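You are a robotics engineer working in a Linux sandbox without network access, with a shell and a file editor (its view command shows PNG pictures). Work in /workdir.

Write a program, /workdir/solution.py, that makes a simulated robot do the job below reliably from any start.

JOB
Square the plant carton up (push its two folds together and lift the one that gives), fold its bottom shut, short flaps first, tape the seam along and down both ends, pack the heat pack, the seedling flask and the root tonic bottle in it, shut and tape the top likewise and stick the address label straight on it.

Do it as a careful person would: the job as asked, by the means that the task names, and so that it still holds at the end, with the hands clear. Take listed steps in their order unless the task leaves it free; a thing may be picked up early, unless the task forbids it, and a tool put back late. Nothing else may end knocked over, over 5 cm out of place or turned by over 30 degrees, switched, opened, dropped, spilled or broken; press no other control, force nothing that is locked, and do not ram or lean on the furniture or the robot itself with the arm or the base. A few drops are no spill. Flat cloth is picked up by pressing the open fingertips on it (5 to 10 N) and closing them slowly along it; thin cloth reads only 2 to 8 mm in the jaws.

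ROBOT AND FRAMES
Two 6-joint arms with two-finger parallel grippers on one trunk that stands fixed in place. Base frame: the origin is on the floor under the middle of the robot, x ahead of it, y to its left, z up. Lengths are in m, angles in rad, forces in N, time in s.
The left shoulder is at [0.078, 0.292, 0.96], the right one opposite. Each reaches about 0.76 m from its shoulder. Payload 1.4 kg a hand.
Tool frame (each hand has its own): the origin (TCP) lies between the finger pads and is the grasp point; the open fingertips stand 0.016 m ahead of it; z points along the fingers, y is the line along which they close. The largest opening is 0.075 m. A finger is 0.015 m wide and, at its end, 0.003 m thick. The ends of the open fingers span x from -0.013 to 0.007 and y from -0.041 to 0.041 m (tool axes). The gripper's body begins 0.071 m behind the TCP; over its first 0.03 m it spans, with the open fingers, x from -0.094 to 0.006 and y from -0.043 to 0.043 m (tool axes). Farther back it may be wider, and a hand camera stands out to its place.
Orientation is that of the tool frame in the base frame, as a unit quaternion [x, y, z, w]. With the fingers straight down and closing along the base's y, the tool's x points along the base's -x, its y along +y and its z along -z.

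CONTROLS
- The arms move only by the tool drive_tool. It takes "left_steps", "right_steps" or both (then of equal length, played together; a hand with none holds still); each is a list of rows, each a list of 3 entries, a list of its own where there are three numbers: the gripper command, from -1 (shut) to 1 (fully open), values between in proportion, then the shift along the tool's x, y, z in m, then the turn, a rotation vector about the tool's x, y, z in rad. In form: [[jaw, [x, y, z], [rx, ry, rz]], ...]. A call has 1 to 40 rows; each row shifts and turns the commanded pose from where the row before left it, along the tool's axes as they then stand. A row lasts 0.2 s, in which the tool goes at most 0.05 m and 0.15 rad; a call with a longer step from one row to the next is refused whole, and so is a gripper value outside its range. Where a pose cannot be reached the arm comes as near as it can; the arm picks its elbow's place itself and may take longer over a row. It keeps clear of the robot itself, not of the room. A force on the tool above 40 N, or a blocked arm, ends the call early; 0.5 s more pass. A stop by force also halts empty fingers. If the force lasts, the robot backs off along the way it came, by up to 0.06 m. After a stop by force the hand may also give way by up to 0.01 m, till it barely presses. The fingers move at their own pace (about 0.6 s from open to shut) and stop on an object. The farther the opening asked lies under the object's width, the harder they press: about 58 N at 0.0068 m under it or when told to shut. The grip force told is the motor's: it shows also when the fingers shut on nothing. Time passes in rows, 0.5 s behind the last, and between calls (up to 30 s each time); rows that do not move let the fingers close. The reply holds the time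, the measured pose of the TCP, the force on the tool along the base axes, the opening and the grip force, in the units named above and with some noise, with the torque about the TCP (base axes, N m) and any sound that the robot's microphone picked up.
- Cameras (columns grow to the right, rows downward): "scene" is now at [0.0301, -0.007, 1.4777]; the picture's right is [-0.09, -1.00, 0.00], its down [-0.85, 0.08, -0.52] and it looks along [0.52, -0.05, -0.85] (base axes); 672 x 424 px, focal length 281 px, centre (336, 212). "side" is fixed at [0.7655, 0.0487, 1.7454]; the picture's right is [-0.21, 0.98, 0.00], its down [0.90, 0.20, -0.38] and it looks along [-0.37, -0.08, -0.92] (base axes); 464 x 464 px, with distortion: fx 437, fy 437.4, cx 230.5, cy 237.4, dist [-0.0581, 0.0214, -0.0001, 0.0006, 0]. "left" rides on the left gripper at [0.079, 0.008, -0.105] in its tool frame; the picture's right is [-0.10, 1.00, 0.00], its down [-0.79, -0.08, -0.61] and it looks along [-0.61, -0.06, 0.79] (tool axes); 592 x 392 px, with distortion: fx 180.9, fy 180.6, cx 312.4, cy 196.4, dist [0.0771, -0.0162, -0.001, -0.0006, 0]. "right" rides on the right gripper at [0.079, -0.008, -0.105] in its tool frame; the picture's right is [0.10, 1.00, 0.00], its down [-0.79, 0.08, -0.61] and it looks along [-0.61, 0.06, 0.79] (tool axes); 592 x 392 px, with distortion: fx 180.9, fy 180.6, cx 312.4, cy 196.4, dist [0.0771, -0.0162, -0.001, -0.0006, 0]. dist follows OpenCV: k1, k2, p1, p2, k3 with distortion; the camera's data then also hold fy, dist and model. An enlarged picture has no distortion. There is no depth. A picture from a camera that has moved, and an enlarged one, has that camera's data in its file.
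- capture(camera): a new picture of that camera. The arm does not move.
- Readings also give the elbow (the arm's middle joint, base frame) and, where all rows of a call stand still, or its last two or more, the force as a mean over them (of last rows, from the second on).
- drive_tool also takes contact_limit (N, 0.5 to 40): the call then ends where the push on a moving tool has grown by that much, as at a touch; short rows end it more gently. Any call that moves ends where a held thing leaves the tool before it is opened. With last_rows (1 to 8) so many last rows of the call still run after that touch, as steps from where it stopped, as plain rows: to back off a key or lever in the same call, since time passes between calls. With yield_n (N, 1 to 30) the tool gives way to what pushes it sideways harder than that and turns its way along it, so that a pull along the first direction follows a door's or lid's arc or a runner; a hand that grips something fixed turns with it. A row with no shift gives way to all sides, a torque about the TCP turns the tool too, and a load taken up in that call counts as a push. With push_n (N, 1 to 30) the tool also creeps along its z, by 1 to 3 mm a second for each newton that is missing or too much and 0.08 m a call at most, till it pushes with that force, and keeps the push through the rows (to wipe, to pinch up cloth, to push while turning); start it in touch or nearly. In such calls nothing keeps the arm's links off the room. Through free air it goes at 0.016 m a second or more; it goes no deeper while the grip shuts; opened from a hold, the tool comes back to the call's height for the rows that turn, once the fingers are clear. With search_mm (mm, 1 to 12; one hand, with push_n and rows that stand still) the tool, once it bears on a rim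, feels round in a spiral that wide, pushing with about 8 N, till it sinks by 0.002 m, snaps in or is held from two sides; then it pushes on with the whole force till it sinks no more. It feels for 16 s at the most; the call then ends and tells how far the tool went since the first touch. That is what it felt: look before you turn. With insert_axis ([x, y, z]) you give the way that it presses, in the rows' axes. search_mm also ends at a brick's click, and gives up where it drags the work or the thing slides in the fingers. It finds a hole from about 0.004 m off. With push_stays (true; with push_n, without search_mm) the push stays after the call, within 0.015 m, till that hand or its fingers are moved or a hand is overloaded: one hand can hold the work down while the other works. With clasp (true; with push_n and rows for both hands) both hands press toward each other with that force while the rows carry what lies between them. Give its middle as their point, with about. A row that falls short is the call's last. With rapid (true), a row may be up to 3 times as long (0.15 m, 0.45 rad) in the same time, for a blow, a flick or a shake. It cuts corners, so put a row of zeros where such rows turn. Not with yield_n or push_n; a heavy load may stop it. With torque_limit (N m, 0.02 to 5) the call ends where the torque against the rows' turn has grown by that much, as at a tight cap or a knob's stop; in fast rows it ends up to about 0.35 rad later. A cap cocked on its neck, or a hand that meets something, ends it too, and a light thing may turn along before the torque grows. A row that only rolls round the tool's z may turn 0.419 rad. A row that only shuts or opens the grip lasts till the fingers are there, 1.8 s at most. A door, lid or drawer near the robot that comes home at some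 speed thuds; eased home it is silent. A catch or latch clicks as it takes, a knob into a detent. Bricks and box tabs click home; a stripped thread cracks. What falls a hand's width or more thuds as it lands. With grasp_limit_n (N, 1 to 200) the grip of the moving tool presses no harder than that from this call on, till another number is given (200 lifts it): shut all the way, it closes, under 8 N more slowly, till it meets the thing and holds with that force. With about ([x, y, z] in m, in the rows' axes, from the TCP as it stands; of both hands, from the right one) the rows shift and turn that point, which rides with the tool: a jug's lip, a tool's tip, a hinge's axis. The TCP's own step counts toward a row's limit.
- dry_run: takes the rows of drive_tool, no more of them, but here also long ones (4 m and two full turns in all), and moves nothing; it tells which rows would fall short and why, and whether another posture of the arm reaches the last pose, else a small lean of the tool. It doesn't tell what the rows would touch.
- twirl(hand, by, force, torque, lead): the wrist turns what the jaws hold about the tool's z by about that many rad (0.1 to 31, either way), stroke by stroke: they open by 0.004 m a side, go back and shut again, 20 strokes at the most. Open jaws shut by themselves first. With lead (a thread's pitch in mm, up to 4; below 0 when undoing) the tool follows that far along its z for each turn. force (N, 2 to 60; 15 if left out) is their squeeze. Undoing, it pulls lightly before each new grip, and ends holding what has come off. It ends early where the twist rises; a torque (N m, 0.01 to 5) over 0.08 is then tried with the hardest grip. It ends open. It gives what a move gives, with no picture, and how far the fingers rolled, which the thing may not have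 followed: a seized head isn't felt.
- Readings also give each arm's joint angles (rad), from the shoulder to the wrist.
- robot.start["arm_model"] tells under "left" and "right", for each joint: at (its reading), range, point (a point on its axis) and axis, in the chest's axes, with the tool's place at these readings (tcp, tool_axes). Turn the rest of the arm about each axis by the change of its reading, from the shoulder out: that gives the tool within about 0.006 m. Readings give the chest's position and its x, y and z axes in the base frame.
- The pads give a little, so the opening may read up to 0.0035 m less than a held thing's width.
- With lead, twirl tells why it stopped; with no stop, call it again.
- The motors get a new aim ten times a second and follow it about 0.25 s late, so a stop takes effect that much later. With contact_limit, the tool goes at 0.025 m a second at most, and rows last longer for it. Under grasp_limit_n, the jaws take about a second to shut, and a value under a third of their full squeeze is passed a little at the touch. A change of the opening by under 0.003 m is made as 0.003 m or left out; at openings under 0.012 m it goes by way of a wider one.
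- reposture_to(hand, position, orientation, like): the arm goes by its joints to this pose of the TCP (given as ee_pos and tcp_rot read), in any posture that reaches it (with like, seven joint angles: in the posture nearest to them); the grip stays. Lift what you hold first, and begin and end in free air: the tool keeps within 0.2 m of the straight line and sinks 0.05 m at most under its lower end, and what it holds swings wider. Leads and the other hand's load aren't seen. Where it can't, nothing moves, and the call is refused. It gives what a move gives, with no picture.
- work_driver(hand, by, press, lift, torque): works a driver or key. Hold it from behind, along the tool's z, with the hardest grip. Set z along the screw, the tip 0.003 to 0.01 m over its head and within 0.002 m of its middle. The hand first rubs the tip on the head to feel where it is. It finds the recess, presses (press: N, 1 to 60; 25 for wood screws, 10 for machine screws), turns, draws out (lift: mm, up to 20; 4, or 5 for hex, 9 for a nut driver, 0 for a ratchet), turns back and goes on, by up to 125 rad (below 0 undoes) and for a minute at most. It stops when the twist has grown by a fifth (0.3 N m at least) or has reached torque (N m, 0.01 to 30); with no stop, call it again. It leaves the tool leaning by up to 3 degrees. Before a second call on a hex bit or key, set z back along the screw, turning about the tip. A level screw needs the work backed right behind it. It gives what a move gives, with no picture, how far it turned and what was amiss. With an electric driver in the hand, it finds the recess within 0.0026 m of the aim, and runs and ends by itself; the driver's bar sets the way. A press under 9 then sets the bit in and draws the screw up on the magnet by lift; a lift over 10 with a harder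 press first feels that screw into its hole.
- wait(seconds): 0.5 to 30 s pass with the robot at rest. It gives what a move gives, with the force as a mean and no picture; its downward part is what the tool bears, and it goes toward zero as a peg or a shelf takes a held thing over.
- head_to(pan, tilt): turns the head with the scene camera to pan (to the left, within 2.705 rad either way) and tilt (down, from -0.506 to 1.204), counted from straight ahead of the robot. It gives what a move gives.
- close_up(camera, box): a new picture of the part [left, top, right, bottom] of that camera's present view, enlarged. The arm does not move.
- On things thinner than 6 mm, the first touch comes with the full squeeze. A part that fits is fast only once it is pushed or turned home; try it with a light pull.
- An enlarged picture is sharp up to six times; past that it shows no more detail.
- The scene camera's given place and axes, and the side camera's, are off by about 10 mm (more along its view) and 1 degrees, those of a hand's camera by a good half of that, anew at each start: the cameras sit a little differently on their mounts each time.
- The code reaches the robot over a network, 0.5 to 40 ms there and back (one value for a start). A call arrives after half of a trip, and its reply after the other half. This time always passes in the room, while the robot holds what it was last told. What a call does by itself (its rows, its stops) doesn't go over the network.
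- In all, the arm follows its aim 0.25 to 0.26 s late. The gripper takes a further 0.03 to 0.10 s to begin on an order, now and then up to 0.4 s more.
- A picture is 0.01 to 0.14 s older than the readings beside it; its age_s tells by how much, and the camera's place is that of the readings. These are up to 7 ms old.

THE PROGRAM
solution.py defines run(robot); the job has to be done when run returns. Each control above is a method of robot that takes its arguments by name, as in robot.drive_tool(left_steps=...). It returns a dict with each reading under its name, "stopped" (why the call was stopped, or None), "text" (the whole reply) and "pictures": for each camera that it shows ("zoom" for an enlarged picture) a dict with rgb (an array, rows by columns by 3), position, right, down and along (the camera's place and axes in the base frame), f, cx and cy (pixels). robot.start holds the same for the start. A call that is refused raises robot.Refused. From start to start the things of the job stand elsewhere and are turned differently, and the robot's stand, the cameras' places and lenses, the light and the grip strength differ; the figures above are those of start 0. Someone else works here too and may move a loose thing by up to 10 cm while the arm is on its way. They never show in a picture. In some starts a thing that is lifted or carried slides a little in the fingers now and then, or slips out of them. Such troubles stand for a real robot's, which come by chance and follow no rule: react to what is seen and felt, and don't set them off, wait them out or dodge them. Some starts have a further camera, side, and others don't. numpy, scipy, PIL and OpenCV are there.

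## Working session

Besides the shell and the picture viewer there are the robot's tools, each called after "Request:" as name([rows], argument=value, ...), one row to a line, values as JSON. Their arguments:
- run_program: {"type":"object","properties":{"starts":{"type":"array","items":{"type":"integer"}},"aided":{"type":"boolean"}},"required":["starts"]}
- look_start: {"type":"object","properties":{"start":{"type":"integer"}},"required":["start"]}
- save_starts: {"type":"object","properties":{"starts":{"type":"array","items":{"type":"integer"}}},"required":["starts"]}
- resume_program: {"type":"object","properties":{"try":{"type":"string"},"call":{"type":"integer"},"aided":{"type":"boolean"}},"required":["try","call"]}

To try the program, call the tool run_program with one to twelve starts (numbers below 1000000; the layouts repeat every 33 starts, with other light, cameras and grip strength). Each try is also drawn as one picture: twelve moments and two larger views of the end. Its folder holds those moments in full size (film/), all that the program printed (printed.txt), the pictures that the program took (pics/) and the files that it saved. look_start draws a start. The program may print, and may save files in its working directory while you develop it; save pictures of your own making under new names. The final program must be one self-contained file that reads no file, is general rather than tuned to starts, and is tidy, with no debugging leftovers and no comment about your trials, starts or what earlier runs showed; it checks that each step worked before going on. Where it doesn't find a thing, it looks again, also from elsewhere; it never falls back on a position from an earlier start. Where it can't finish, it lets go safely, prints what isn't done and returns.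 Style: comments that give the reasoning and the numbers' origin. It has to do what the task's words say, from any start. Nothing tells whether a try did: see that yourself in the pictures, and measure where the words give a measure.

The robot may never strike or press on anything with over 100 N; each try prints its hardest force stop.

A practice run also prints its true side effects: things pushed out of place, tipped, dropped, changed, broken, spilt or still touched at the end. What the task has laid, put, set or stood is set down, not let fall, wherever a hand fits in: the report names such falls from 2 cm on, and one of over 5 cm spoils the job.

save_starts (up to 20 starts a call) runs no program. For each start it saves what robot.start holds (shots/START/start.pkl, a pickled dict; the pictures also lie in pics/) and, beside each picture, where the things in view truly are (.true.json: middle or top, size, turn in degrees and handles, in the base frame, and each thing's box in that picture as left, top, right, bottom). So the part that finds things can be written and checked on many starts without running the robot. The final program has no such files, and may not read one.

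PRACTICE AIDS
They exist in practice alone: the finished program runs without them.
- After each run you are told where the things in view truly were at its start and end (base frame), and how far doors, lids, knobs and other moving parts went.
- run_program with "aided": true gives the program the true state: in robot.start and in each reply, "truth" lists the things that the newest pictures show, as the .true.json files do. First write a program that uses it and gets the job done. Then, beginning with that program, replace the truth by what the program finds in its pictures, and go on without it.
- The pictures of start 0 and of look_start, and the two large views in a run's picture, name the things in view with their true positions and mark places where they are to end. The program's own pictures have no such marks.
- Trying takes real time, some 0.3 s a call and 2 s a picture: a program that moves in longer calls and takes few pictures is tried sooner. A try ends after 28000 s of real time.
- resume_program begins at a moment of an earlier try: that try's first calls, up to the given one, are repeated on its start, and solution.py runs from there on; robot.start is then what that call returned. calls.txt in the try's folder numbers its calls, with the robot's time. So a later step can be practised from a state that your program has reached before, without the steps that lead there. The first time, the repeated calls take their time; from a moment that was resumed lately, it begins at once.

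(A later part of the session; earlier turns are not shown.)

Request:
run_program(starts=[264,265,266,267,268,269,270,271,272,273,274], aided=false)

```text
start 264: the program ran to its end; ended at 2278 s after 1416 calls; force stops 2, the hardest at 40 N; side effects: none; picture: runs/150_start264/film.png
truly, at the start (base frame, m): plant carton middle [0.399, 0.044, 0.742], turned -78.0 degrees; heat pack middle [0.641, 0.237, 0.751], turned 24.0 degrees; plant carton inside top [0.351, 0.033, 0.818], turned -78.0 degrees; seedling flask middle [0.361, 0.239, 0.779], turned -95.0 degrees; root tonic bottle middle [0.454, 0.222, 0.781], turned 152.0 degrees; address label middle [0.423, -0.307, 0.815], turned -109.0 degrees; plant carton back bottom flap middle [0.339, -0.122, 0.751], turned to 0.0 degrees (shut 90.0, open 0.0); plant carton front bottom flap middle [0.308, 0.024, 0.742], turned to 0.0 degrees (shut 90.0, open 0.0); plant carton left bottom flap middle [0.304, 0.059, 0.748], turned to 0.0 degrees (shut 90.0, open 0.0); plant carton back wall middle [0.431, -0.103, 0.751], turned to 178.0 degrees (shut 90.0, open 0.0); plant carton left wall middle [0.392, 0.078, 0.748], turned to 2.0 degrees (shut 90.0, open 0.0); plant carton back top flap middle [0.522, -0.083, 0.751], turned to 0.0 degrees (shut 90.0, open 0.0); plant carton front top flap middle [0.491, 0.063, 0.742], turned to 0.0 degrees (shut 90.0, open 0.0); plant carton left top flap middle [0.48, 0.097, 0.748], turned to 0.0 degrees (shut 90.0, open 0.0); green tape gun middle [0.492, 0.387, 0.769], turned 1.0 degrees; label feeder middle [0.447, -0.315, 0.777], turned -109.0 degrees
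truly, at the end (base frame, m): plant carton middle [0.494, -0.019, 0.797], turned -150.0 degrees; heat pack middle [0.389, 0.036, 0.758], turned -151.0 degrees; seedling flask middle [0.475, 0.027, 0.783], turned 41.0 degrees; root tonic bottle middle [0.445, 0.094, 0.784], turned 112.0 degrees; address label middle [0.423, -0.307, 0.815], turned -109.0 degrees; label feeder middle [0.447, -0.315, 0.777], turned -109.0 degrees; pot deck middle [0.518, -0.595, 0.754], turned -2.0 degrees; green tape gun middle [0.481, 0.38, 0.769], turned 2.0 degrees; parts block middle [0.408, -0.82, 0.748], turned -90.0 degrees; level float middle [0.408, -0.863, 0.789], turned -90.0 degrees
truly, parts that move: plant carton back bottom flap turns from 90 (shut) to 0 (open) degrees: 0 at the start, -19.4 to 90.4 on the way, 90 at the end; plant carton front bottom flap turns from 90 (shut) to 0 (open) degrees: 0 at the start, -0.1 to 90.4 on the way, 90 at the end; plant carton left bottom flap turns from 90 (shut) to 0 (open) degrees: 0 at the start, -0.5 to 152.9 on the way, 89.7 at the end; plant carton back wall turns from 90 (shut) to 0 (open) degrees: 178 at the start, 45 to 178 on the way, 89.3 at the end; plant carton left wall turns from 90 (shut) to 0 (open) degrees: 2 at the start, 2 to 135 on the way, 90.7 at the end; plant carton back top flap turns from 90 (shut) to 0 (open) degrees: 0 at the start, -1.4 to 90.4 on the way, 90.4 at the end; plant carton front top flap turns from 90 (shut) to 0 (open) degrees: 0 at the start, -1.9 to 90.4 on the way, 90.4 at the end; plant carton left top flap turns from 90 (shut) to 0 (open) degrees: 0 at the start, -0.6 to 150.6 on the way, 91 at the end
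Stopped, as the label is not in the jaws. Not done: stick the label on; press it down.

start 265: the program ran to its end; ended at 1359 s after 785 calls; force stops 0; side effects: none; picture: runs/150_start265/film.png
truly, at the start (base frame, m): plant carton middle [0.481, 0.037, 0.742], turned -90.0 degrees; heat pack middle [0.637, 0.208, 0.751], turned 98.0 degrees; plant carton inside top [0.431, 0.036, 0.818], turned -90.0 degrees; seedling flask middle [0.437, 0.204, 0.779], turned -13.0 degrees; root tonic bottle middle [0.519, 0.197, 0.781], turned 172.0 degrees; address label middle [0.457, -0.308, 0.815], turned -123.0 degrees; plant carton back bottom flap middle [0.388, -0.114, 0.751], turned to 0.0 degrees (shut 90.0, open 0.0); plant carton back wall middle [0.481, -0.113, 0.751], turned to 178.0 degrees (shut 90.0, open 0.0); plant carton front bottom flap middle [0.387, 0.036, 0.742], turned to 0.0 degrees (shut 90.0, open 0.0); plant carton left bottom flap middle [0.391, 0.071, 0.748], turned to 0.0 degrees (shut 90.0, open 0.0); label feeder middle [0.479, -0.322, 0.777], turned -123.0 degrees; plant carton left wall middle [0.481, 0.072, 0.748], turned to 2.0 degrees (shut 90.0, open 0.0); plant carton back top flap middle [0.575, -0.113, 0.751], turned to 0.0 degrees (shut 90.0, open 0.0); green tape gun middle [0.507, 0.379, 0.769], turned 2.0 degrees; plant carton front top flap middle [0.575, 0.037, 0.742], turned to 0.0 degrees (shut 90.0, open 0.0); plant carton left top flap middle [0.57, 0.072, 0.748], turned to 0.0 degrees (shut 90.0, open 0.0)
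truly, at the end (base frame, m): heat pack middle [0.399, 0.028, 0.758], turned 23.0 degrees; plant carton inside top [0.462, 0.038, 0.748], turned -153.0 degrees; seedling flask middle [0.486, 0.007, 0.783], turned 128.0 degrees; root tonic bottle middle [0.462, 0.074, 0.784], turned 83.0 degrees; address label middle [0.447, 0.073, 0.855], turned -64.0 degrees; pot deck middle [0.518, -0.595, 0.754], turned -2.0 degrees; label feeder middle [0.479, -0.322, 0.777], turned -123.0 degrees; parts block middle [0.408, -0.82, 0.748], turned -90.0 degrees; green tape gun middle [0.505, 0.38, 0.769], turned 2.0 degrees; level float middle [0.408, -0.863, 0.789], turned -90.0 degrees
truly, parts that move: plant carton back bottom flap turns from 90 (shut) to 0 (open) degrees: 0 at the start, -22.7 to 90.4 on the way, 90 at the end; plant carton back wall turns from 90 (shut) to 0 (open) degrees: 178 at the start, 45 to 178 on the way, 89 at the end; plant carton front bottom flap turns from 90 (shut) to 0 (open) degrees: 0 at the start, -0.7 to 90.5 on the way, 90 at the end; plant carton left bottom flap turns from 90 (shut) to 0 (open) degrees: 0 at the start, 0 to 155 on the way, 89.7 at the end; plant carton left wall turns from 90 (shut) to 0 (open) degrees: 2 at the start, 2 to 135 on the way, 91 at the end; plant carton back top flap turns from 90 (shut) to 0 (open) degrees: 0 at the start, -0.8 to 90.5 on the way, 90.5 at the end; plant carton front top flap turns from 90 (shut) to 0 (open) degrees: 0 at the start, -2.1 to 90.6 on the way, 90.5 at the end; plant carton left top flap turns from 90 (shut) to 0 (open) degrees: 0 at the start, -0.8 to 155.8 on the way, 93.5 at the end

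start 266: the program ran to its end; ended at 1359 s after 803 calls; force stops 0; side effects: none; picture: runs/150_start266/film.png
truly, at the start (base frame, m): heat pack middle [0.596, 0.253, 0.751], turned -43.0 degrees; plant carton inside top [0.339, 0.138, 0.818], turned -96.0 degrees; seedling flask middle [0.448, 0.316, 0.779], turned -174.0 degrees; root tonic bottle middle [0.632, 0.163, 0.781], turned 154.0 degrees; address label middle [0.411, -0.302, 0.815], turned -84.0 degrees; plant carton back bottom flap middle [0.279, -0.007, 0.751], turned to 0.0 degrees (shut 90.0, open 0.0); plant carton back wall middle [0.372, -0.016, 0.751], turned to 178.0 degrees (shut 90.0, open 0.0); plant carton left bottom flap middle [0.302, 0.177, 0.748], turned to 0.0 degrees (shut 90.0, open 0.0); plant carton left wall middle [0.392, 0.168, 0.748], turned to 2.0 degrees (shut 90.0, open 0.0); plant carton front bottom flap middle [0.295, 0.142, 0.742], turned to 0.0 degrees (shut 90.0, open 0.0); plant carton back top flap middle [0.466, -0.026, 0.751], turned to 0.0 degrees (shut 90.0, open 0.0); plant carton left top flap middle [0.481, 0.158, 0.748], turned to 0.0 degrees (shut 90.0, open 0.0); green tape gun middle [0.446, 0.437, 0.769], turned 2.0 degrees; plant carton front top flap middle [0.481, 0.123, 0.742], turned to 0.0 degrees (shut 90.0, open 0.0); label feeder middle [0.437, -0.299, 0.777], turned -84.0 degrees
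truly, at the end (base frame, m): heat pack middle [0.362, 0.023, 0.758], turned -141.0 degrees; plant carton inside top [0.428, 0.046, 0.748], turned -143.0 degrees; root tonic bottle middle [0.411, 0.091, 0.784], turned 130.0 degrees; address label middle [0.406, 0.075, 0.855], turned -53.0 degrees; green tape gun middle [0.435, 0.433, 0.769], turned 3.0 degrees; pot deck middle [0.468, -0.545, 0.754], turned -2.0 degrees; parts block middle [0.358, -0.77, 0.748], turned -90.0 degrees; level float middle [0.358, -0.813, 0.789], turned -90.0 degrees; label feeder middle [0.437, -0.299, 0.777], turned -84.0 degrees; level tube middle [0.358, -0.862, 0.78], turned -90.0 degrees
truly, parts that move: plant carton back bottom flap turns from 90 (shut) to 0 (open) degrees: 0 at the start, -21.1 to 90.4 on the way, 90 at the end; plant carton back wall turns from 90 (shut) to 0 (open) degrees: 178 at the start, 45 to 178 on the way, 91 at the end; plant carton left bottom flap turns from 90 (shut) to 0 (open) degrees: 0 at the start, 0 to 155.1 on the way, 89.7 at the end; plant carton left wall turns from 90 (shut) to 0 (open) degrees: 2 at the start, 2 to 135 on the way, 89 at the end; plant carton front bottom flap turns from 90 (shut) to 0 (open) degrees: 0 at the start, -0.6 to 90.4 on the way, 90 at the end; plant carton back top flap turns from 90 (shut) to 0 (open) degrees: 0 at the start, -1.1 to 90.4 on the way, 90.4 at the end; plant carton left top flap turns from 90 (shut) to 0 (open) degrees: 0 at the start, -0.3 to 155.4 on the way, 91.6 at the end; plant carton front top flap turns from 90 (shut) to 0 (open) degrees: 0 at the start, -1.5 to 90.4 on the way, 90.3 at the end

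start 267: the program ran to its end; ended at 116 s after 80 calls; force stops 0; side effects: none; picture: runs/150_start267/film.png
truly, at the start (base frame, m): plant carton middle [0.432, 0.06, 0.742], turned -57.0 degrees; heat pack middle [0.628, 0.202, 0.751], turned -160.0 degrees; plant carton inside top [0.39, 0.033, 0.818], turned -57.0 degrees; seedling flask middle [0.387, 0.236, 0.779], turned -88.0 degrees; root tonic bottle middle [0.644, 0.113, 0.781], turned -167.0 degrees; address label middle [0.4, -0.296, 0.815], turned -104.0 degrees; plant carton left bottom flap middle [0.337, 0.04, 0.748], turned to 0.0 degrees (shut 90.0, open 0.0); plant carton front bottom flap middle [0.353, 0.009, 0.742], turned to 0.0 degrees (shut 90.0, open 0.0); plant carton left wall middle [0.412, 0.089, 0.748], turned to 2.0 degrees (shut 90.0, open 0.0); plant carton back bottom flap middle [0.434, -0.117, 0.751], turned to 0.0 degrees (shut 90.0, open 0.0); plant carton left top flap middle [0.488, 0.138, 0.748], turned to 0.0 degrees (shut 90.0, open 0.0); plant carton front top flap middle [0.51, 0.111, 0.742], turned to 0.0 degrees (shut 90.0, open 0.0); green tape gun middle [0.494, 0.368, 0.769], turned 0.0 degrees; plant carton back wall middle [0.513, -0.066, 0.751], turned to 178.0 degrees (shut 90.0, open 0.0); label feeder middle [0.425, -0.303, 0.777], turned -104.0 degrees; plant carton back top flap middle [0.592, -0.015, 0.751], turned to 0.0 degrees (shut 90.0, open 0.0)
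truly, at the end (base frame, m): heat pack middle [0.628, 0.202, 0.751], turned -160.0 degrees; plant carton inside top [0.39, 0.033, 0.818], turned -57.0 degrees; seedling flask middle [0.387, 0.236, 0.779], turned -88.0 degrees; root tonic bottle middle [0.644, 0.113, 0.781], turned -167.0 degrees; address label middle [0.4, -0.296, 0.815], turned -104.0 degrees; label feeder middle [0.425, -0.303, 0.777], turned -104.0 degrees; pot deck middle [0.518, -0.595, 0.754], turned -2.0 degrees; green tape gun middle [0.494, 0.368, 0.769], turned 0.0 degrees; parts block middle [0.408, -0.82, 0.748], turned -90.0 degrees; level float middle [0.408, -0.863, 0.789], turned -90.0 degrees
truly, parts that move: plant carton left bottom flap turns from 90 (shut) to 0 (open) degrees: 0 at the start, 0 to 0 on the way, 0 at the end; plant carton front bottom flap turns from 90 (shut) to 0 (open) degrees: 0 at the start, 0 to 0 on the way, 0 at the end; plant carton left wall turns from 90 (shut) to 0 (open) degrees: 2 at the start, 2 to 2 on the way, 2 at the end; plant carton back bottom flap turns from 90 (shut) to 0 (open) degrees: 0 at the start, 0 to 0 on the way, 0 at the end; plant carton left top flap turns from 90 (shut) to 0 (open) degrees: 0 at the start, 0 to 0 on the way, 0 at the end; plant carton front top flap turns from 90 (shut) to 0 (open) degrees: 0 at the start, 0 to 0 on the way, 0 at the end; plant carton back wall turns from 90 (shut) to 0 (open) degrees: 178 at the start, 178 to 178 on the way, 178 at the end; plant carton back top flap turns from 90 (shut) to 0 (open) degrees: 0 at the start, 0 to 0 on the way, 0 at the end
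Stopped, as the label is not to be seen. Not done: lay the tape gun ready; make room; square the carton up; stand it bottom up; fold the bottom's short flaps in; crease the bottom's far flap; crease the bottom's near flap; shut and tape the bottom; tip it on end; stand it upright; pack the heat pack; pack the flask; pack the bottle; fold the top's short flaps in; crease the top's far flap; crease the top's near flap; shut and tape the top; put the tape gun back; stick the label on; press it down.

start 268: the program ran to its end; ended at 1691 s after 1060 calls; force stops 0; side effects: none; picture: runs/150_start268/film.png
truly, at the start (base frame, m): plant carton middle [0.504, 0.064, 0.742], turned -83.0 degrees; heat pack middle [0.694, 0.195, 0.751], turned 8.0 degrees; plant carton inside top [0.455, 0.058, 0.818], turned -83.0 degrees; seedling flask middle [0.46, 0.244, 0.779], turned -16.0 degrees; root tonic bottle middle [0.676, 0.113, 0.781], turned -168.0 degrees; address label middle [0.585, -0.337, 0.815], turned -118.0 degrees; plant carton left bottom flap middle [0.411, 0.088, 0.748], turned to 0.0 degrees (shut 90.0, open 0.0); plant carton back bottom flap middle [0.429, -0.096, 0.751], turned to 0.0 degrees (shut 90.0, open 0.0); plant carton front bottom flap middle [0.411, 0.053, 0.742], turned to 0.0 degrees (shut 90.0, open 0.0); plant carton left wall middle [0.5, 0.099, 0.748], turned to 2.0 degrees (shut 90.0, open 0.0); plant carton back wall middle [0.522, -0.085, 0.751], turned to 178.0 degrees (shut 90.0, open 0.0); plant carton left top flap middle [0.589, 0.11, 0.748], turned to 0.0 degrees (shut 90.0, open 0.0); plant carton front top flap middle [0.597, 0.075, 0.742], turned to 0.0 degrees (shut 90.0, open 0.0);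 green tape gun middle [0.622, 0.369, 0.769], turned -1.0 degrees; plant carton back top flap middle [0.615, -0.074, 0.751], turned to 0.0 degrees (shut 90.0, open 0.0)
truly, at the end (base frame, m): heat pack middle [0.401, 0.039, 0.758], turned -152.0 degrees; plant carton inside top [0.453, 0.05, 0.748], turned -151.0 degrees; seedling flask middle [0.475, 0.013, 0.783], turned 132.0 degrees; root tonic bottle middle [0.451, 0.085, 0.784], turned 177.0 degrees; address label middle [0.437, 0.084, 0.855], turned -61.0 degrees; pot deck middle [0.568, -0.595, 0.754], turned -2.0 degrees; parts block middle [0.458, -0.82, 0.748], turned -90.0 degrees; level float middle [0.458, -0.863, 0.789], turned -90.0 degrees
truly, parts that move: plant carton left bottom flap turns from 90 (shut) to 0 (open) degrees: 0 at the start, -0.4 to 158.4 on the way, 90.5 at the end; plant carton back bottom flap turns from 90 (shut) to 0 (open) degrees: 0 at the start, -22.9 to 90.5 on the way, 90 at the end; plant carton front bottom flap turns from 90 (shut) to 0 (open) degrees: 0 at the start, -1.3 to 90.5 on the way, 90 at the end; plant carton left wall turns from 90 (shut) to 0 (open) degrees: 2 at the start, 2 to 135 on the way, 89.7 at the end; plant carton back wall turns from 90 (shut) to 0 (open) degrees: 178 at the start, 45 to 178 on the way, 90.3 at the end; plant carton left top flap turns from 90 (shut) to 0 (open) degrees: 0 at the start, -1.3 to 157.1 on the way, 92.8 at the end; plant carton front top flap turns from 90 (shut) to 0 (open) degrees: 0 at the start, -0.8 to 90.5 on the way, 90.4 at the end; plant carton back top flap turns from 90 (shut) to 0 (open) degrees: 0 at the start, -1.6 to 90.5 on the way, 90.5 at the end

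start 269: the program ran to its end; ended at 1630 s after 983 calls; force stops 0; side effects: none; picture: runs/150_start269/film.png
truly, at the start (base frame, m): plant carton middle [0.412, 0.149, 0.742], turned -71.0 degrees; heat pack middle [0.619, 0.342, 0.751], turned 127.0 degrees; plant carton inside top [0.365, 0.132, 0.818], turned -71.0 degrees; seedling flask middle [0.362, 0.359, 0.779], turned 118.0 degrees; root tonic bottle middle [0.492, 0.364, 0.781], turned 79.0 degrees; address label middle [0.459, -0.228, 0.815], turned -71.0 degrees; plant carton back bottom flap middle [0.373, -0.024, 0.751], turned to 0.0 degrees (shut 90.0, open 0.0); plant carton left bottom flap middle [0.316, 0.152, 0.748], turned to 0.0 degrees (shut 90.0, open 0.0); plant carton left wall middle [0.4, 0.182, 0.748], turned to 2.0 degrees (shut 90.0, open 0.0); plant carton front bottom flap middle [0.324, 0.117, 0.742], turned to 0.0 degrees (shut 90.0, open 0.0); plant carton back wall middle [0.462, 0.007, 0.751], turned to 178.0 degrees (shut 90.0, open 0.0); plant carton left top flap middle [0.485, 0.211, 0.748], turned to 0.0 degrees (shut 90.0, open 0.0); plant carton front top flap middle [0.501, 0.18, 0.742], turned to 0.0 degrees (shut 90.0, open 0.0); label feeder middle [0.484, -0.22, 0.777], turned -71.0 degrees; plant carton back top flap middle [0.55, 0.038, 0.751], turned to 0.0 degrees (shut 90.0, open 0.0); green tape gun middle [0.549, 0.476, 0.769], turned 1.0 degrees
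truly, at the end (base frame, m): plant carton middle [0.496, -0.024, 0.797], turned -149.0 degrees; heat pack middle [0.394, 0.03, 0.758], turned 31.0 degrees; plant carton inside top [0.457, 0.042, 0.748], turned -149.0 degrees; seedling flask middle [0.482, 0.02, 0.783], turned -180.0 degrees; root tonic bottle middle [0.452, 0.085, 0.784], turned 69.0 degrees; address label middle [0.459, -0.228, 0.815], turned -71.0 degrees; parts block middle [0.408, -0.72, 0.748], turned -90.0 degrees; level float middle [0.408, -0.763, 0.789], turned -90.0 degrees; level tube middle [0.408, -0.812, 0.78], turned -90.0 degrees; pot deck middle [0.518, -0.495, 0.754], turned -2.0 degrees; green tape gun middle [0.549, 0.474, 0.769], turned 1.0 degrees
truly, parts that move: plant carton back bottom flap turns from 90 (shut) to 0 (open) degrees: 0 at the start, -22.3 to 90.3 on the way, 90 at the end; plant carton left bottom flap turns from 90 (shut) to 0 (open) degrees: 0 at the start, 0 to 152.1 on the way, 89.7 at the end; plant carton left wall turns from 90 (shut) to 0 (open) degrees: 2 at the start, 2 to 135 on the way, 91.8 at the end; plant carton front bottom flap turns from 90 (shut) to 0 (open) degrees: 0 at the start, -0.1 to 90.3 on the way, 90 at the end; plant carton back wall turns from 90 (shut) to 0 (open) degrees: 178 at the start, 45 to 178 on the way, 88.2 at the end; plant carton left top flap turns from 90 (shut) to 0 (open) degrees: 0 at the start, -0.3 to 151.2 on the way, 90.6 at the end; plant carton front top flap turns from 90 (shut) to 0 (open) degrees: 0 at the start, -2.5 to 90.4 on the way, 90.4 at the end; plant carton back top flap turns from 90 (shut) to 0 (open) degrees: 0 at the start, -0.3 to 90.3 on the way, 90.3 at the end
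Stopped, as the label is not in the jaws. Not done: stick the label on; press it down.

start 270: the program ran to its end; ended at 1503 s after 851 calls; force stops 0; side effects: none; picture: runs/150_start270/film.png
truly, at the start (base frame, m): heat pack middle [0.705, 0.297, 0.751], turned -19.0 degrees; plant carton inside top [0.427, 0.206, 0.818], turned -84.0 degrees; seedling flask middle [0.449, 0.381, 0.779], turned -141.0 degrees; root tonic bottle middle [0.525, 0.404, 0.781], turned -94.0 degrees; address label middle [0.456, -0.205, 0.815], turned -92.0 degrees; plant carton left bottom flap middle [0.383, 0.237, 0.748], turned to 0.0 degrees (shut 90.0, open 0.0); plant carton front bottom flap middle [0.383, 0.201, 0.742], turned to 0.0 degrees (shut 90.0, open 0.0); plant carton back bottom flap middle [0.398, 0.052, 0.751], turned to 0.0 degrees (shut 90.0, open 0.0); plant carton left wall middle [0.473, 0.246, 0.748], turned to 2.0 degrees (shut 90.0, open 0.0); plant carton back wall middle [0.491, 0.062, 0.751], turned to 178.0 degrees (shut 90.0, open 0.0); plant carton left top flap middle [0.562, 0.255, 0.748], turned to 0.0 degrees (shut 90.0, open 0.0); plant carton front top flap middle [0.57, 0.22, 0.742], turned to 0.0 degrees (shut 90.0, open 0.0); label feeder middle [0.482, -0.206, 0.777], turned -92.0 degrees; plant carton back top flap middle [0.585, 0.071, 0.751], turned to 0.0 degrees (shut 90.0, open 0.0); green tape gun middle [0.542, 0.524, 0.769], turned 3.0 degrees
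truly, at the end (base frame, m): heat pack middle [0.391, 0.029, 0.758], turned -145.0 degrees; plant carton inside top [0.449, 0.039, 0.748], turned -148.0 degrees; seedling flask middle [0.471, 0.013, 0.783], turned -59.0 degrees; root tonic bottle middle [0.437, 0.085, 0.784], turned -102.0 degrees; address label middle [0.431, 0.072, 0.855], turned -59.0 degrees; level float middle [0.458, -0.713, 0.789], turned -90.0 degrees; parts block middle [0.458, -0.67, 0.748], turned -90.0 degrees; level tube middle [0.458, -0.762, 0.78], turned -90.0 degrees; green tape gun middle [0.532, 0.521, 0.769], turned 4.0 degrees; pot deck middle [0.568, -0.445, 0.754], turned -2.0 degrees
truly, parts that move: plant carton left bottom flap turns from 90 (shut) to 0 (open) degrees: 0 at the start, 0 to 156.1 on the way, 89.7 at the end; plant carton front bottom flap turns from 90 (shut) to 0 (open) degrees: 0 at the start, -1.3 to 90.4 on the way, 90 at the end; plant carton back bottom flap turns from 90 (shut) to 0 (open) degrees: 0 at the start, -19.4 to 90.4 on the way, 90 at the end; plant carton left wall turns from 90 (shut) to 0 (open) degrees: 2 at the start, 2 to 135 on the way, 91.2 at the end; plant carton back wall turns from 90 (shut) to 0 (open) degrees: 178 at the start, 45 to 178 on the way, 88.8 at the end; plant carton left top flap turns from 90 (shut) to 0 (open) degrees: 0 at the start, -0.5 to 155.9 on the way, 93.3 at the end; plant carton front top flap turns from 90 (shut) to 0 (open) degrees: 0 at the start, -2.2 to 90.4 on the way, 90.3 at the end; plant carton back top flap turns from 90 (shut) to 0 (open) degrees: 0 at the start, -1.1 to 90.4 on the way, 90.4 at the end

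start 271: the program ran to its end; ended at 1357 s after 790 calls; force stops 0; side effects: none; picture: runs/150_start271/film.png
truly, at the start (base frame, m): plant carton middle [0.423, 0.044, 0.742], turned -96.0 degrees; heat pack middle [0.535, 0.23, 0.751], turned 89.0 degrees; plant carton inside top [0.373, 0.049, 0.818], turned -96.0 degrees; seedling flask middle [0.387, 0.239, 0.779], turned 101.0 degrees; root tonic bottle middle [0.465, 0.23, 0.781], turned 10.0 degrees; address label middle [0.601, -0.338, 0.815], turned -94.0 degrees; plant carton back bottom flap middle [0.315, -0.096, 0.751], turned to 0.0 degrees (shut 90.0, open 0.0); plant carton left bottom flap middle [0.336, 0.088, 0.748], turned to 0.0 degrees (shut 90.0, open 0.0); plant carton left wall middle [0.426, 0.079, 0.748], turned to 2.0 degrees (shut 90.0, open 0.0); plant carton front bottom flap middle [0.329, 0.053, 0.742], turned to 0.0 degrees (shut 90.0, open 0.0); plant carton back wall middle [0.408, -0.105, 0.751], turned to 178.0 degrees (shut 90.0, open 0.0); plant carton left top flap middle [0.515, 0.071, 0.748], turned to 0.0 degrees (shut 90.0, open 0.0); plant carton front top flap middle [0.516, 0.035, 0.742], turned to 0.0 degrees (shut 90.0, open 0.0); plant carton back top flap middle [0.502, -0.114, 0.751], turned to 0.0 degrees (shut 90.0, open 0.0); green tape gun middle [0.601, 0.365, 0.769], turned 0.0 degrees
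truly, at the end (base frame, m): heat pack middle [0.379, 0.029, 0.758], turned 32.0 degrees; plant carton inside top [0.445, 0.044, 0.748], turned -147.0 degrees; seedling flask middle [0.464, 0.019, 0.783], turned -114.0 degrees; root tonic bottle middle [0.437, 0.088, 0.784], turned -18.0 degrees; address label middle [0.432, 0.073, 0.855], turned -57.0 degrees; pot deck middle [0.518, -0.595, 0.754], turned -2.0 degrees; parts block middle [0.408, -0.82, 0.748], turned -90.0 degrees
truly, parts that move: plant carton back bottom flap turns from 90 (shut) to 0 (open) degrees: 0 at the start, -20.7 to 90.4 on the way, 90 at the end; plant carton left bottom flap turns from 90 (shut) to 0 (open) degrees: 0 at the start, 0 to 153.7 on the way, 89.7 at the end; plant carton left wall turns from 90 (shut) to 0 (open) degrees: 2 at the start, 2 to 135 on the way, 91 at the end; plant carton front bottom flap turns from 90 (shut) to 0 (open) degrees: 0 at the start, -1.1 to 90.4 on the way, 90 at the end; plant carton back wall turns from 90 (shut) to 0 (open) degrees: 178 at the start, 45 to 178 on the way, 89 at the end; plant carton left top flap turns from 90 (shut) to 0 (open) degrees: 0 at the start, -0.4 to 155.3 on the way, 93 at the end; plant carton front top flap turns from 90 (shut) to 0 (open) degrees: 0 at the start, -2.5 to 90.6 on the way, 90.5 at the end; plant carton back top flap turns from 90 (shut) to 0 (open) degrees: 0 at the start, -1.8 to 90.5 on the way, 90.4 at the end

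start 272: the program ran to its end; ended at 1365 s after 818 calls; force stops 0; side effects: none; picture: runs/150_start272/film.png
truly, at the start (base frame, m): heat pack middle [0.536, 0.344, 0.751], turned 23.0 degrees; plant carton inside top [0.369, 0.153, 0.818], turned -88.0 degrees; seedling flask middle [0.366, 0.335, 0.779], turned 60.0 degrees; root tonic bottle middle [0.608, 0.262, 0.781], turned -103.0 degrees; address label middle [0.536, -0.249, 0.815], turned -63.0 degrees; plant carton back bottom flap middle [0.329, 0.002, 0.751], turned to 0.0 degrees (shut 90.0, open 0.0); plant carton left bottom flap middle [0.328, 0.187, 0.748], turned to 0.0 degrees (shut 90.0, open 0.0); plant carton left wall middle [0.418, 0.19, 0.748], turned to 2.0 degrees (shut 90.0, open 0.0); plant carton front bottom flap middle [0.325, 0.152, 0.742], turned to 0.0 degrees (shut 90.0, open 0.0); plant carton back wall middle [0.423, 0.005, 0.751], turned to 178.0 degrees (shut 90.0, open 0.0); plant carton left top flap middle [0.508, 0.192, 0.748], turned to 0.0 degrees (shut 90.0, open 0.0); plant carton front top flap middle [0.512, 0.157, 0.742], turned to 0.0 degrees (shut 90.0, open 0.0); plant carton back top flap middle [0.516, 0.007, 0.751], turned to 0.0 degrees (shut 90.0, open 0.0); green tape gun middle [0.489, 0.481, 0.769], turned -1.0 degrees; label feeder middle [0.559, -0.237, 0.777], turned -63.0 degrees
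truly, at the end (base frame, m): heat pack middle [0.405, 0.05, 0.758], turned -147.0 degrees; plant carton inside top [0.462, 0.058, 0.748], turned -150.0 degrees; seedling flask middle [0.485, 0.032, 0.783], turned -139.0 degrees; root tonic bottle middle [0.452, 0.106, 0.784], turned -109.0 degrees; address label middle [0.451, 0.091, 0.855], turned -61.0 degrees; parts block middle [0.408, -0.72, 0.748], turned -90.0 degrees; level float middle [0.408, -0.763, 0.789], turned -90.0 degrees; green tape gun middle [0.485, 0.477, 0.769], turned 1.0 degrees; pot deck middle [0.518, -0.495, 0.754], turned -2.0 degrees; level tube middle [0.408, -0.812, 0.78], turned -90.0 degrees
truly, parts that move: plant carton back bottom flap turns from 90 (shut) to 0 (open) degrees: 0 at the start, -21.7 to 90.3 on the way, 90 at the end; plant carton left bottom flap turns from 90 (shut) to 0 (open) degrees: 0 at the start, 0 to 148 on the way, 89.7 at the end; plant carton left wall turns from 90 (shut) to 0 (open) degrees: 2 at the start, 2 to 135 on the way, 91.3 at the end; plant carton front bottom flap turns from 90 (shut) to 0 (open) degrees: 0 at the start, -1.5 to 90.4 on the way, 90 at the end; plant carton back wall turns from 90 (shut) to 0 (open) degrees: 178 at the start, 45 to 178 on the way, 88.7 at the end; plant carton left top flap turns from 90 (shut) to 0 (open) degrees: 0 at the start, -0.3 to 152.7 on the way, 90.9 at the end; plant carton front top flap turns from 90 (shut) to 0 (open) degrees: 0 at the start, -1.1 to 90.4 on the way, 90.4 at the end; plant carton back top flap turns from 90 (shut) to 0 (open) degrees: 0 at the start, -0.8 to 90.4 on the way, 90.3 at the end

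start 273: the program ran to its end; ended at 1528 s after 882 calls; force stops 0; side effects: none; picture: runs/150_start273/film.png
truly, at the start (base frame, m): heat pack middle [0.669, 0.316, 0.751], turned 94.0 degrees; plant carton inside top [0.473, 0.146, 0.818], turned -100.0 degrees; seedling flask middle [0.428, 0.324, 0.779], turned -92.0 degrees; root tonic bottle middle [0.517, 0.32, 0.781], turned -118.0 degrees; address label middle [0.461, -0.188, 0.815], turned -124.0 degrees; plant carton back bottom flap middle [0.403, 0.007, 0.751], turned to 0.0 degrees (shut 90.0, open 0.0); plant carton right bottom flap middle [0.4, -0.029, 0.744], turned to -0.0 degrees (shut 90.0, open 0.0); plant carton back wall middle [0.495, -0.01, 0.751], turned to 178.0 degrees (shut 90.0, open 0.0); plant carton front bottom flap middle [0.43, 0.154, 0.742], turned to 0.0 degrees (shut 90.0, open 0.0); plant carton left bottom flap middle [0.44, 0.188, 0.748], turned to 0.0 degrees (shut 90.0, open 0.0); label feeder middle [0.482, -0.202, 0.777], turned -124.0 degrees; plant carton left wall middle [0.529, 0.172, 0.748], turned to 2.0 degrees (shut 90.0, open 0.0); plant carton back top flap middle [0.587, -0.027, 0.751], turned to 0.0 degrees (shut 90.0, open 0.0); green tape gun middle [0.52, 0.478, 0.769], turned -2.0 degrees; plant carton front top flap middle [0.614, 0.12, 0.742], turned to 0.0 degrees (shut 90.0, open 0.0); plant carton left top flap middle [0.617, 0.155, 0.748], turned to 0.0 degrees (shut 90.0, open 0.0)
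truly, at the end (base frame, m): heat pack middle [0.375, 0.02, 0.758], turned 31.0 degrees; plant carton inside top [0.442, 0.032, 0.748], turned -147.0 degrees; seedling flask middle [0.464, 0.003, 0.783], turned 68.0 degrees; root tonic bottle middle [0.432, 0.071, 0.784], turned -130.0 degrees; address label middle [0.427, 0.065, 0.855], turned -58.0 degrees; parts block middle [0.408, -0.72, 0.748], turned -90.0 degrees; level float middle [0.408, -0.763, 0.789], turned -90.0 degrees; green tape gun middle [0.51, 0.476, 0.769], turned -2.0 degrees; pot deck middle [0.518, -0.495, 0.754], turned -2.0 degrees; level tube middle [0.408, -0.812, 0.78], turned -90.0 degrees
truly, parts that move: plant carton back bottom flap turns from 90 (shut) to 0 (open) degrees: 0 at the start, -18.8 to 90.3 on the way, 90 at the end; plant carton right bottom flap turns from 90 (shut) to 0 (open) degrees: -0 at the start, -1.5 to 152 on the way, 89.7 at the end; plant carton back wall turns from 90 (shut) to 0 (open) degrees: 178 at the start, 45 to 178 on the way, 88.6 at the end; plant carton front bottom flap turns from 90 (shut) to 0 (open) degrees: 0 at the start, -0.2 to 90.4 on the way, 90 at the end; plant carton left bottom flap turns from 90 (shut) to 0 (open) degrees: 0 at the start, 0 to 154.3 on the way, 89.7 at the end; plant carton left wall turns from 90 (shut) to 0 (open) degrees: 2 at the start, 2 to 135 on the way, 91.4 at the end; plant carton back top flap turns from 90 (shut) to 0 (open) degrees: 0 at the start, -0.6 to 90.4 on the way, 90.3 at the end; plant carton front top flap turns from 90 (shut) to 0 (open) degrees: 0 at the start, -2.2 to 90.3 on the way, 90.3 at the end

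start 274: the program ran to its end; ended at 1314 s after 755 calls; force stops 0; side effects: none; picture: runs/150_start274/film.png
truly, at the start (base frame, m): plant carton middle [0.467, 0.13, 0.742], turned -89.0 degrees; heat pack middle [0.618, 0.335, 0.751], turned -30.0 degrees; plant carton inside top [0.417, 0.129, 0.818], turned -89.0 degrees; seedling flask middle [0.364, 0.305, 0.779], turned 88.0 degrees; root tonic bottle middle [0.471, 0.365, 0.781], turned -93.0 degrees; address label middle [0.493, -0.239, 0.815], turned -84.0 degrees; plant carton back bottom flap middle [0.376, -0.022, 0.751], turned to 0.0 degrees (shut 90.0, open 0.0); plant carton left bottom flap middle [0.376, 0.163, 0.748], turned to 0.0 degrees (shut 90.0, open 0.0); plant carton back wall middle [0.47, -0.02, 0.751], turned to 178.0 degrees (shut 90.0, open 0.0); plant carton front bottom flap middle [0.373, 0.128, 0.742], turned to 0.0 degrees (shut 90.0, open 0.0); plant carton left wall middle [0.466, 0.165, 0.748], turned to 2.0 degrees (shut 90.0, open 0.0); green tape gun middle [0.531, 0.478, 0.769], turned 0.0 degrees; plant carton back top flap middle [0.564, -0.018, 0.751], turned to 0.0 degrees (shut 90.0, open 0.0); label feeder middle [0.519, -0.236, 0.777], turned -84.0 degrees; plant carton left top flap middle [0.556, 0.167, 0.748], turned to 0.0 degrees (shut 90.0, open 0.0); plant carton front top flap middle [0.561, 0.132, 0.742], turned to 0.0 degrees (shut 90.0, open 0.0)
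truly, at the end (base frame, m): heat pack middle [0.379, 0.032, 0.758], turned -149.0 degrees; plant carton inside top [0.448, 0.044, 0.748], turned -148.0 degrees; seedling flask middle [0.467, 0.019, 0.783], turned -115.0 degrees; root tonic bottle middle [0.439, 0.084, 0.784], turned -112.0 degrees; address label middle [0.432, 0.076, 0.855], turned -58.0 degrees; parts block middle [0.408, -0.72, 0.748], turned -90.0 degrees; level float middle [0.408, -0.763, 0.789], turned -90.0 degrees; pot deck middle [0.518, -0.495, 0.754], turned -2.0 degrees; level tube middle [0.408, -0.812, 0.78], turned -90.0 degrees; green tape gun middle [0.526, 0.474, 0.769], turned -1.0 degrees
truly, parts that move: plant carton back bottom flap turns from 90 (shut) to 0 (open) degrees: 0 at the start, -21.5 to 90.4 on the way, 90 at the end; plant carton left bottom flap turns from 90 (shut) to 0 (open) degrees: 0 at the start, 0 to 151.8 on the way, 89.7 at the end; plant carton back wall turns from 90 (shut) to 0 (open) degrees: 178 at the start, 45 to 178 on the way, 90.1 at the end; plant carton front bottom flap turns from 90 (shut) to 0 (open) degrees: 0 at the start, -1.5 to 90.4 on the way, 90 at the end; plant carton left wall turns from 90 (shut) to 0 (open) degrees: 2 at the start, 2 to 135 on the way, 89.9 at the end; plant carton back top flap turns from 90 (shut) to 0 (open) degrees: 0 at the start, -0.7 to 90.5 on the way, 90.4 at the end; plant carton left top flap turns from 90 (shut) to 0 (open) degrees: 0 at the start, -0.3 to 154.1 on the way, 91.8 at the end; plant carton front top flap turns from 90 (shut) to 0 (open) degrees: 0 at the start, -0.7 to 90.5 on the way, 90.4 at the end
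```

```bash
cd /workdir && cp solution.py final_v1.py && cat src/m_label.py; ls runs/150_start269/pics | tail -22 | tr '\n' ' '
```

```text
# ------------------------------------------------------------------ the label
# It overhangs its feeder by 0.024 m, sticks at a touch, and bends across its length in thirds. The leaflet shows
# it at mid-length of one long flap, which it all but fills.

LABEL_BEND, LABEL_HELD = 0.038, 0.013       # from its free end to the first bend, and to the fingertips
LABEL_DROOP = rad(10)                       # at each bend, when it is held by one end
LABEL_PLACE = pose((0, 0.036, 0))           # in the seam's frame


def end_grip(skew, roll):
    """The tool in the frame of the label's held third, which lies at its first bend."""
    return tip_pose(vec(LABEL_HELD - LABEL_BEND, 0, 0), pointing(skew, 0, roll), TIP_MIDDLE)


def label_grip(slope, skew, roll):
    """In the label's frame: the tool that holds its end bent up by slope, the fingers askew by skew."""
    return pose((LABEL_BEND - HALF["label"][0], 0, 0), rot(EY, slope)) @ end_grip(skew, roll)


def drooping_outline(B, bends):
    """Points, tangents and inward directions round the label whose held third lies in the frame B."""
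    spine = np.cumsum([-LABEL_BEND * EX] + [LABEL_BEND * rot(EY, a) @ EX for a in np.cumsum((0, *bends))], 0)
    ring = apply(B, np.vstack([spine + HALF["label"][1] * EY, spine[::-1] - HALF["label"][1] * EY]))
    return along_edges([(a, b, ring.mean(0) - (a + b) / 2) for a, b in zip(ring, np.roll(ring, 1, 0))], 0.0045)


def fit_label(view, B, droop):
    """How the label has shifted and turned in its plane from the frame B, and the share of its outline that shows."""
    white = colour_maps(view, plan_grid(0.3, 0.65, -0.2, 0.2, TABLE, 0.01))["white"]
    scale = view.f[0] / np.linalg.norm(B[:3, 3] - view.T[:3, 3])
    white = blur(cv2.morphologyEx(white, cv2.MORPH_CLOSE, np.ones((int(0.003 * scale) * 2 + 1,) * 2)), 0.7)     # without its print

    def made(x):
        return drooping_outline(B @ pose((x[0], x[1], 0), rot(UP, x[2])), x[3:] + droop)

    def fit(x):
        for reach in (0.012, 0.006, 0.003, 0.0015):
            ok, found, normal = find_edges(view, white, *made(x), max(1.5, reach * scale), 0.15)
            x = robust_fit(lambda x: np.sum((view.project(made(x)[0]) - found) * normal, 1)[ok],
                           x, (0.01, 0.01, 0.2, 0.001 + droop, 0.001 + droop), scale=max(0.5, reach * scale / 3))
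        return pose((x[0], x[1], 0), rot(UP, x[2])), ok.mean()

    return max((fit(vec(0, 0.02 * turn, turn, 0, 0)) for turn in (0, -0.2, 0.2)), key=lambda fit: fit[1])


def laying_way(skew, roll):
    """In the label's final frame: its far end touches first, and the hand tips up as it sinks, to keep off the carton."""
    steep = math.asin(0.47 / math.cos(skew))
    return [tip_pose(vec(-0.04 - 0.004 * s, 0, z), rot(EY, rad(10) + s * (steep - rad(10))) @ pointing(skew, 0, roll), TIP_MIDDLE)
            for s, z in ((0, 0.06), (0, 0.04), (0.35, 0.025), (0.75, 0.014), (1, 0.011))]


class Labelling(Packing):
    """The right hand takes the label by its free end, lays it on, and presses it down."""

    def label_way(self, slope, skew, roll):
        """To look from, to come in level with the jaws round the label's end, and to hold it."""
        L, grip = self.places["label"], label_grip(slope, skew, roll)
        level = tip_pose(vec(LABEL_HELD - 0.003 - HALF["label"][0], 0, 0.002), grip[:3, :3], TIP_MIDDLE)
        return [L @ T for T in (shifted(level, (-0.03, 0, 0.025)), shifted(level, (-0.03, 0, 0)), level, grip)]

    def plan_label(self, goal):
        arm, best = self.rig.right, (-1.0, None)
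        for hold in [np.radians((slope, skew, roll)) for skew in (0, 15, -15, 30, -30) for slope in (25, 35, 15, 45, 5, 55) for roll in (90, -90)]:
            room = min(*(self.gap(arm, T, ("arm", "label"), 0.03) for T in self.label_way(*hold)),
                       *(self.gap(arm, goal @ T, ("arm", "label", "carton"), 0.0) for T in laying_way(*hold[1:])))
            best = max(best, (min(room, 0.008), hold), key=lambda b: b[0])
            if room >= 0.008:
                break
        note("label plan", best[0], np.degrees(best[1]))
        return best[1]

    def take_label(self, goal):
        arm = self.rig.right
        arm.jaw, arm.push_at = jaw_for(0.03), TIP_MIDDLE
        self.reach_for("label", arm, lambda: self.label_way(*self.plan_label(goal))[::3])
        self.label_hold = self.plan_label(goal)
        way, back = self.label_way(*self.label_hold), -self.places["label"][:3, 0]
        self.travel(arm, way[0])
        arm.move(way[1])
        arm.settle()
        arm.move(way[2], step=0.008)
        arm.jaw = jaw_for(0.012)
        arm.move(way[3], step=0.005)
        arm.grip(SHUT, 10)
        self.lifted("label")
        arm.load = "label"
        self.held["right"] = placed_balls(inv(label_grip(*self.label_hold)),
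                                          np.array([(x, y, -0.3 * (x + 0.02), 0.01) for x in (0, 0.055) for y in (-0.03, 0.03)]))
        arm.move(shifted(way[3], 0.01 * UP + 0.015 * back), shifted(way[3], 0.1 * UP + 0.04 * back), step=0.008)

    def see_label(self, B, droop):
        view = self.eyes.close(corners(B @ pose((LABEL_BEND / 2, 0, 0)), (0.09, 0.08)))
        shift, share = fit_label(view, B, droop)
        note("label", shift[:2, 3], math.degrees(yaw_of(shift)), "share %.2f" % share)
        return shift if share > SEEN else None

    def stick_label(self):
        """A look at the label in the fingers tells how to aim, for it cannot be moved once it has touched."""
        arm, goal = self.rig.right, seam_frame(self.carton) @ LABEL_PLACE
        if arm.load is None:
            if "label" not in self.places:
                self.search("label")
            self.take_label(goal)
        way, grip = [goal @ T for T in laying_way(*self.label_hold[1:])], end_grip(*self.label_hold[1:])
        self.travel(arm, shifted(way[0], 0.03 * UP))
        self.check_carton()
        arm.move(way[0])
        arm.settle()
        if DEBUG: DEBUG("hover")
        shift = self.see_label(arm.read() @ inv(grip), LABEL_DROOP)
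        arm.load, self.held["right"] = None, np.zeros((0, 4))
        if shift is None:
            raise Mishap("the label is not in the jaws")
        way = [T @ inv(grip) @ inv(shift) @ grip for T in way]
        arm.move(way[0])
        arm.settle()
        arm.move(*way[1:], step=0.005)
        arm.grip(jaw_for(0.008))
        back = -goal[:3, 0]
        arm.move(shifted(way[-1], 0.03 * back), step=0.005)
        arm.move_by(0.03 * back + 0.04 * UP)

    def label_on_carton(self):
        """Its frame there, or None."""
        if "label" in self.places or self.rig.right.load:
            return None
        to_bend = pose((LABEL_BEND - HALF["label"][0], 0, 0))
        B = seam_frame(self.carton) @ LABEL_PLACE @ to_bend
        shift = self.see_label(B, 0.0)
        return None if shift is None else B @ shift @ inv(to_bend)

    def press_label(self):
        """Dab it down all over; a stroke would drag the light carton along."""
        arm, L = self.rig.right, self.label_on_carton()
        if L is None:
            raise Mishap("the label does not show on the carton")
        for opening in (0.0, 0.046):
            arm.jaw, arm.push_at = jaw_for(opening), FINGER_EDGE
            spots = [L @ hold_pose(x, 0, 55) for x in np.linspace(0.048, -0.048, 6)]
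            self.travel(arm, shifted(spots[0], 0.025 * UP))
            self.rig.play({arm: [shifted(T, z * UP) for T in spots for z in (0.015, 0.004, 0, 0, 0, 0.004, 0.015)]},
                          {arm: [-force * UP for _ in spots for force in (0, 0, 4, 7, 7, 2, 0)]})
        arm.move_by(0.03 * UP)
        self.label_is_down = True
976_zoom.json 976_zoom.png 981_zoom.json 981_zoom.png 982_zoom.json 982_zoom.png 983_zoom.json 983_zoom.png 984_zoom.json 984_zoom.png 985_zoom.json 985_zoom.png 986_zoom.json 986_zoom.png 987_zoom.json 987_zoom.png 988_zoom.json 988_zoom.png 990_right.json 990_right.png 992_right.json 992_right.png 
```

```bash
cd /workdir && tail -n 75 runs/150_start269/calls.txt | awk '{print $1,$2,$3,$4,$5}' | cut -c1-40 | tr '\n' ';' | cut -c1-2200; echo; ls runs/150_start269/pics/*.png | tail -40 | xargs -n1 basename | tr '\n' ' '; ls runs/150_start267/pics/*.png | tail -12 | xargs -n1 basename | tr '\n' ' '
```

```text
909 1532.5 s drive_tool ;910 1533.2 s drive_tool ;911 1533.9 s drive_tool ;912 1534.7 s drive_tool ;913 1535.4 s drive_tool ;914 1535.4 s close_up ;915 1536.4 s drive_tool ;916 1537.3 s drive_tool ;917 1538.5 s drive_tool ;918 1544.6 s drive_tool ;919 1544.7 s close_up ;920 1544.8 s close_up ;921 1549.2 s close_up ;922 1549.4 s close_up ;923 1550.8 s close_up ;924 1551.7 s close_up ;925 1552.7 s close_up ;926 1553.6 s close_up ;927 1558.7 s drive_tool ;928 1558.8 s capture ;929 1560.6 s drive_tool ;930 1560.6 s capture ;931 1562.1 s drive_tool ;932 1563.0 s drive_tool ;933 1563.9 s drive_tool ;934 1565.2 s drive_tool ;935 1566.5 s drive_tool ;936 1567.5 s drive_tool ;937 1571.0 s drive_tool ;938 1573.8 s drive_tool ;939 1573.8 s close_up ;940 1574.8 s drive_tool ;941 1575.5 s drive_tool ;942 1576.2 s drive_tool ;943 1577.0 s drive_tool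 ;944 1578.0 s drive_tool ;945 1578.0 s close_up ;946 1579.0 s drive_tool ;947 1579.9 s drive_tool ;948 1581.0 s drive_tool ;949 1586.8 s drive_tool ;950 1586.8 s close_up ;951 1586.9 s close_up ;952 1590.6 s close_up ;953 1590.8 s close_up ;954 1591.9 s close_up ;955 1592.5 s close_up ;956 1593.5 s close_up ;957 1598.7 s drive_tool ;958 1599.4 s drive_tool ;959 1599.4 s capture ;960 1601.2 s drive_tool ;961 1601.2 s capture ;962 1602.7 s drive_tool ;963 1603.4 s drive_tool ;964 1604.1 s drive_tool ;965 1604.9 s drive_tool ;966 1605.7 s drive_tool ;967 1606.6 s drive_tool ;968 1608.0 s drive_tool ;969 1609.2 s drive_tool ;970 1610.3 s drive_tool ;971 1613.8 s drive_tool ;972 1617.1 s drive_tool ;973 1617.1 s close_up ;974 1618.0 s drive_tool ;975 1618.7 s drive_tool ;976 1619.4 s drive_tool ;977 1620.1 s drive_tool ;978 1620.9 s drive_tool ;979 1620.9 s close_up ;980 1621.9 s drive_tool ;981 1622.8 s drive_tool ;982 1624.0 s drive_tool ;983 1630.0 s drive_tool ;

888_zoom.png 890_right.png 892_right.png 904_zoom.png 907_zoom.png 912_zoom.png 913_zoom.png 914_zoom.png 915_zoom.png 916_zoom.png 917_zoom.png 918_zoom.png 920_right.png 922_right.png 931_zoom.png 937_zoom.png 942_zoom.png 943_zoom.png 944_zoom.png 945_zoom.png 946_zoom.png 947_zoom.png 948_zoom.png 949_zoom.png 951_right.png 953_right.png 955_right.png 957_right.png 970_zoom.png 976_zoom.png 981_zoom.png 982_zoom.png 983_zoom.png 984_zoom.png 985_zoom.png 986_zoom.png 987_zoom.png 988_zoom.png 990_right.png 992_right.png 073_zoom.png 075_zoom.png 076_zoom.png 078_zoom.png 079_zoom.png 080_zoom.png 081_zoom.png 083_zoom.png 084_zoom.png 086_left.png 090_left.png 094_right.png 
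```

```bash
cd /workdir && P=runs/150_start269/pics; ./mont 3 440 $P/953_right.png $P/957_right.png $P/976_zoom.png $P/981_zoom.png $P/990_right.png $P/992_right.png
```

```text
(no output)
```

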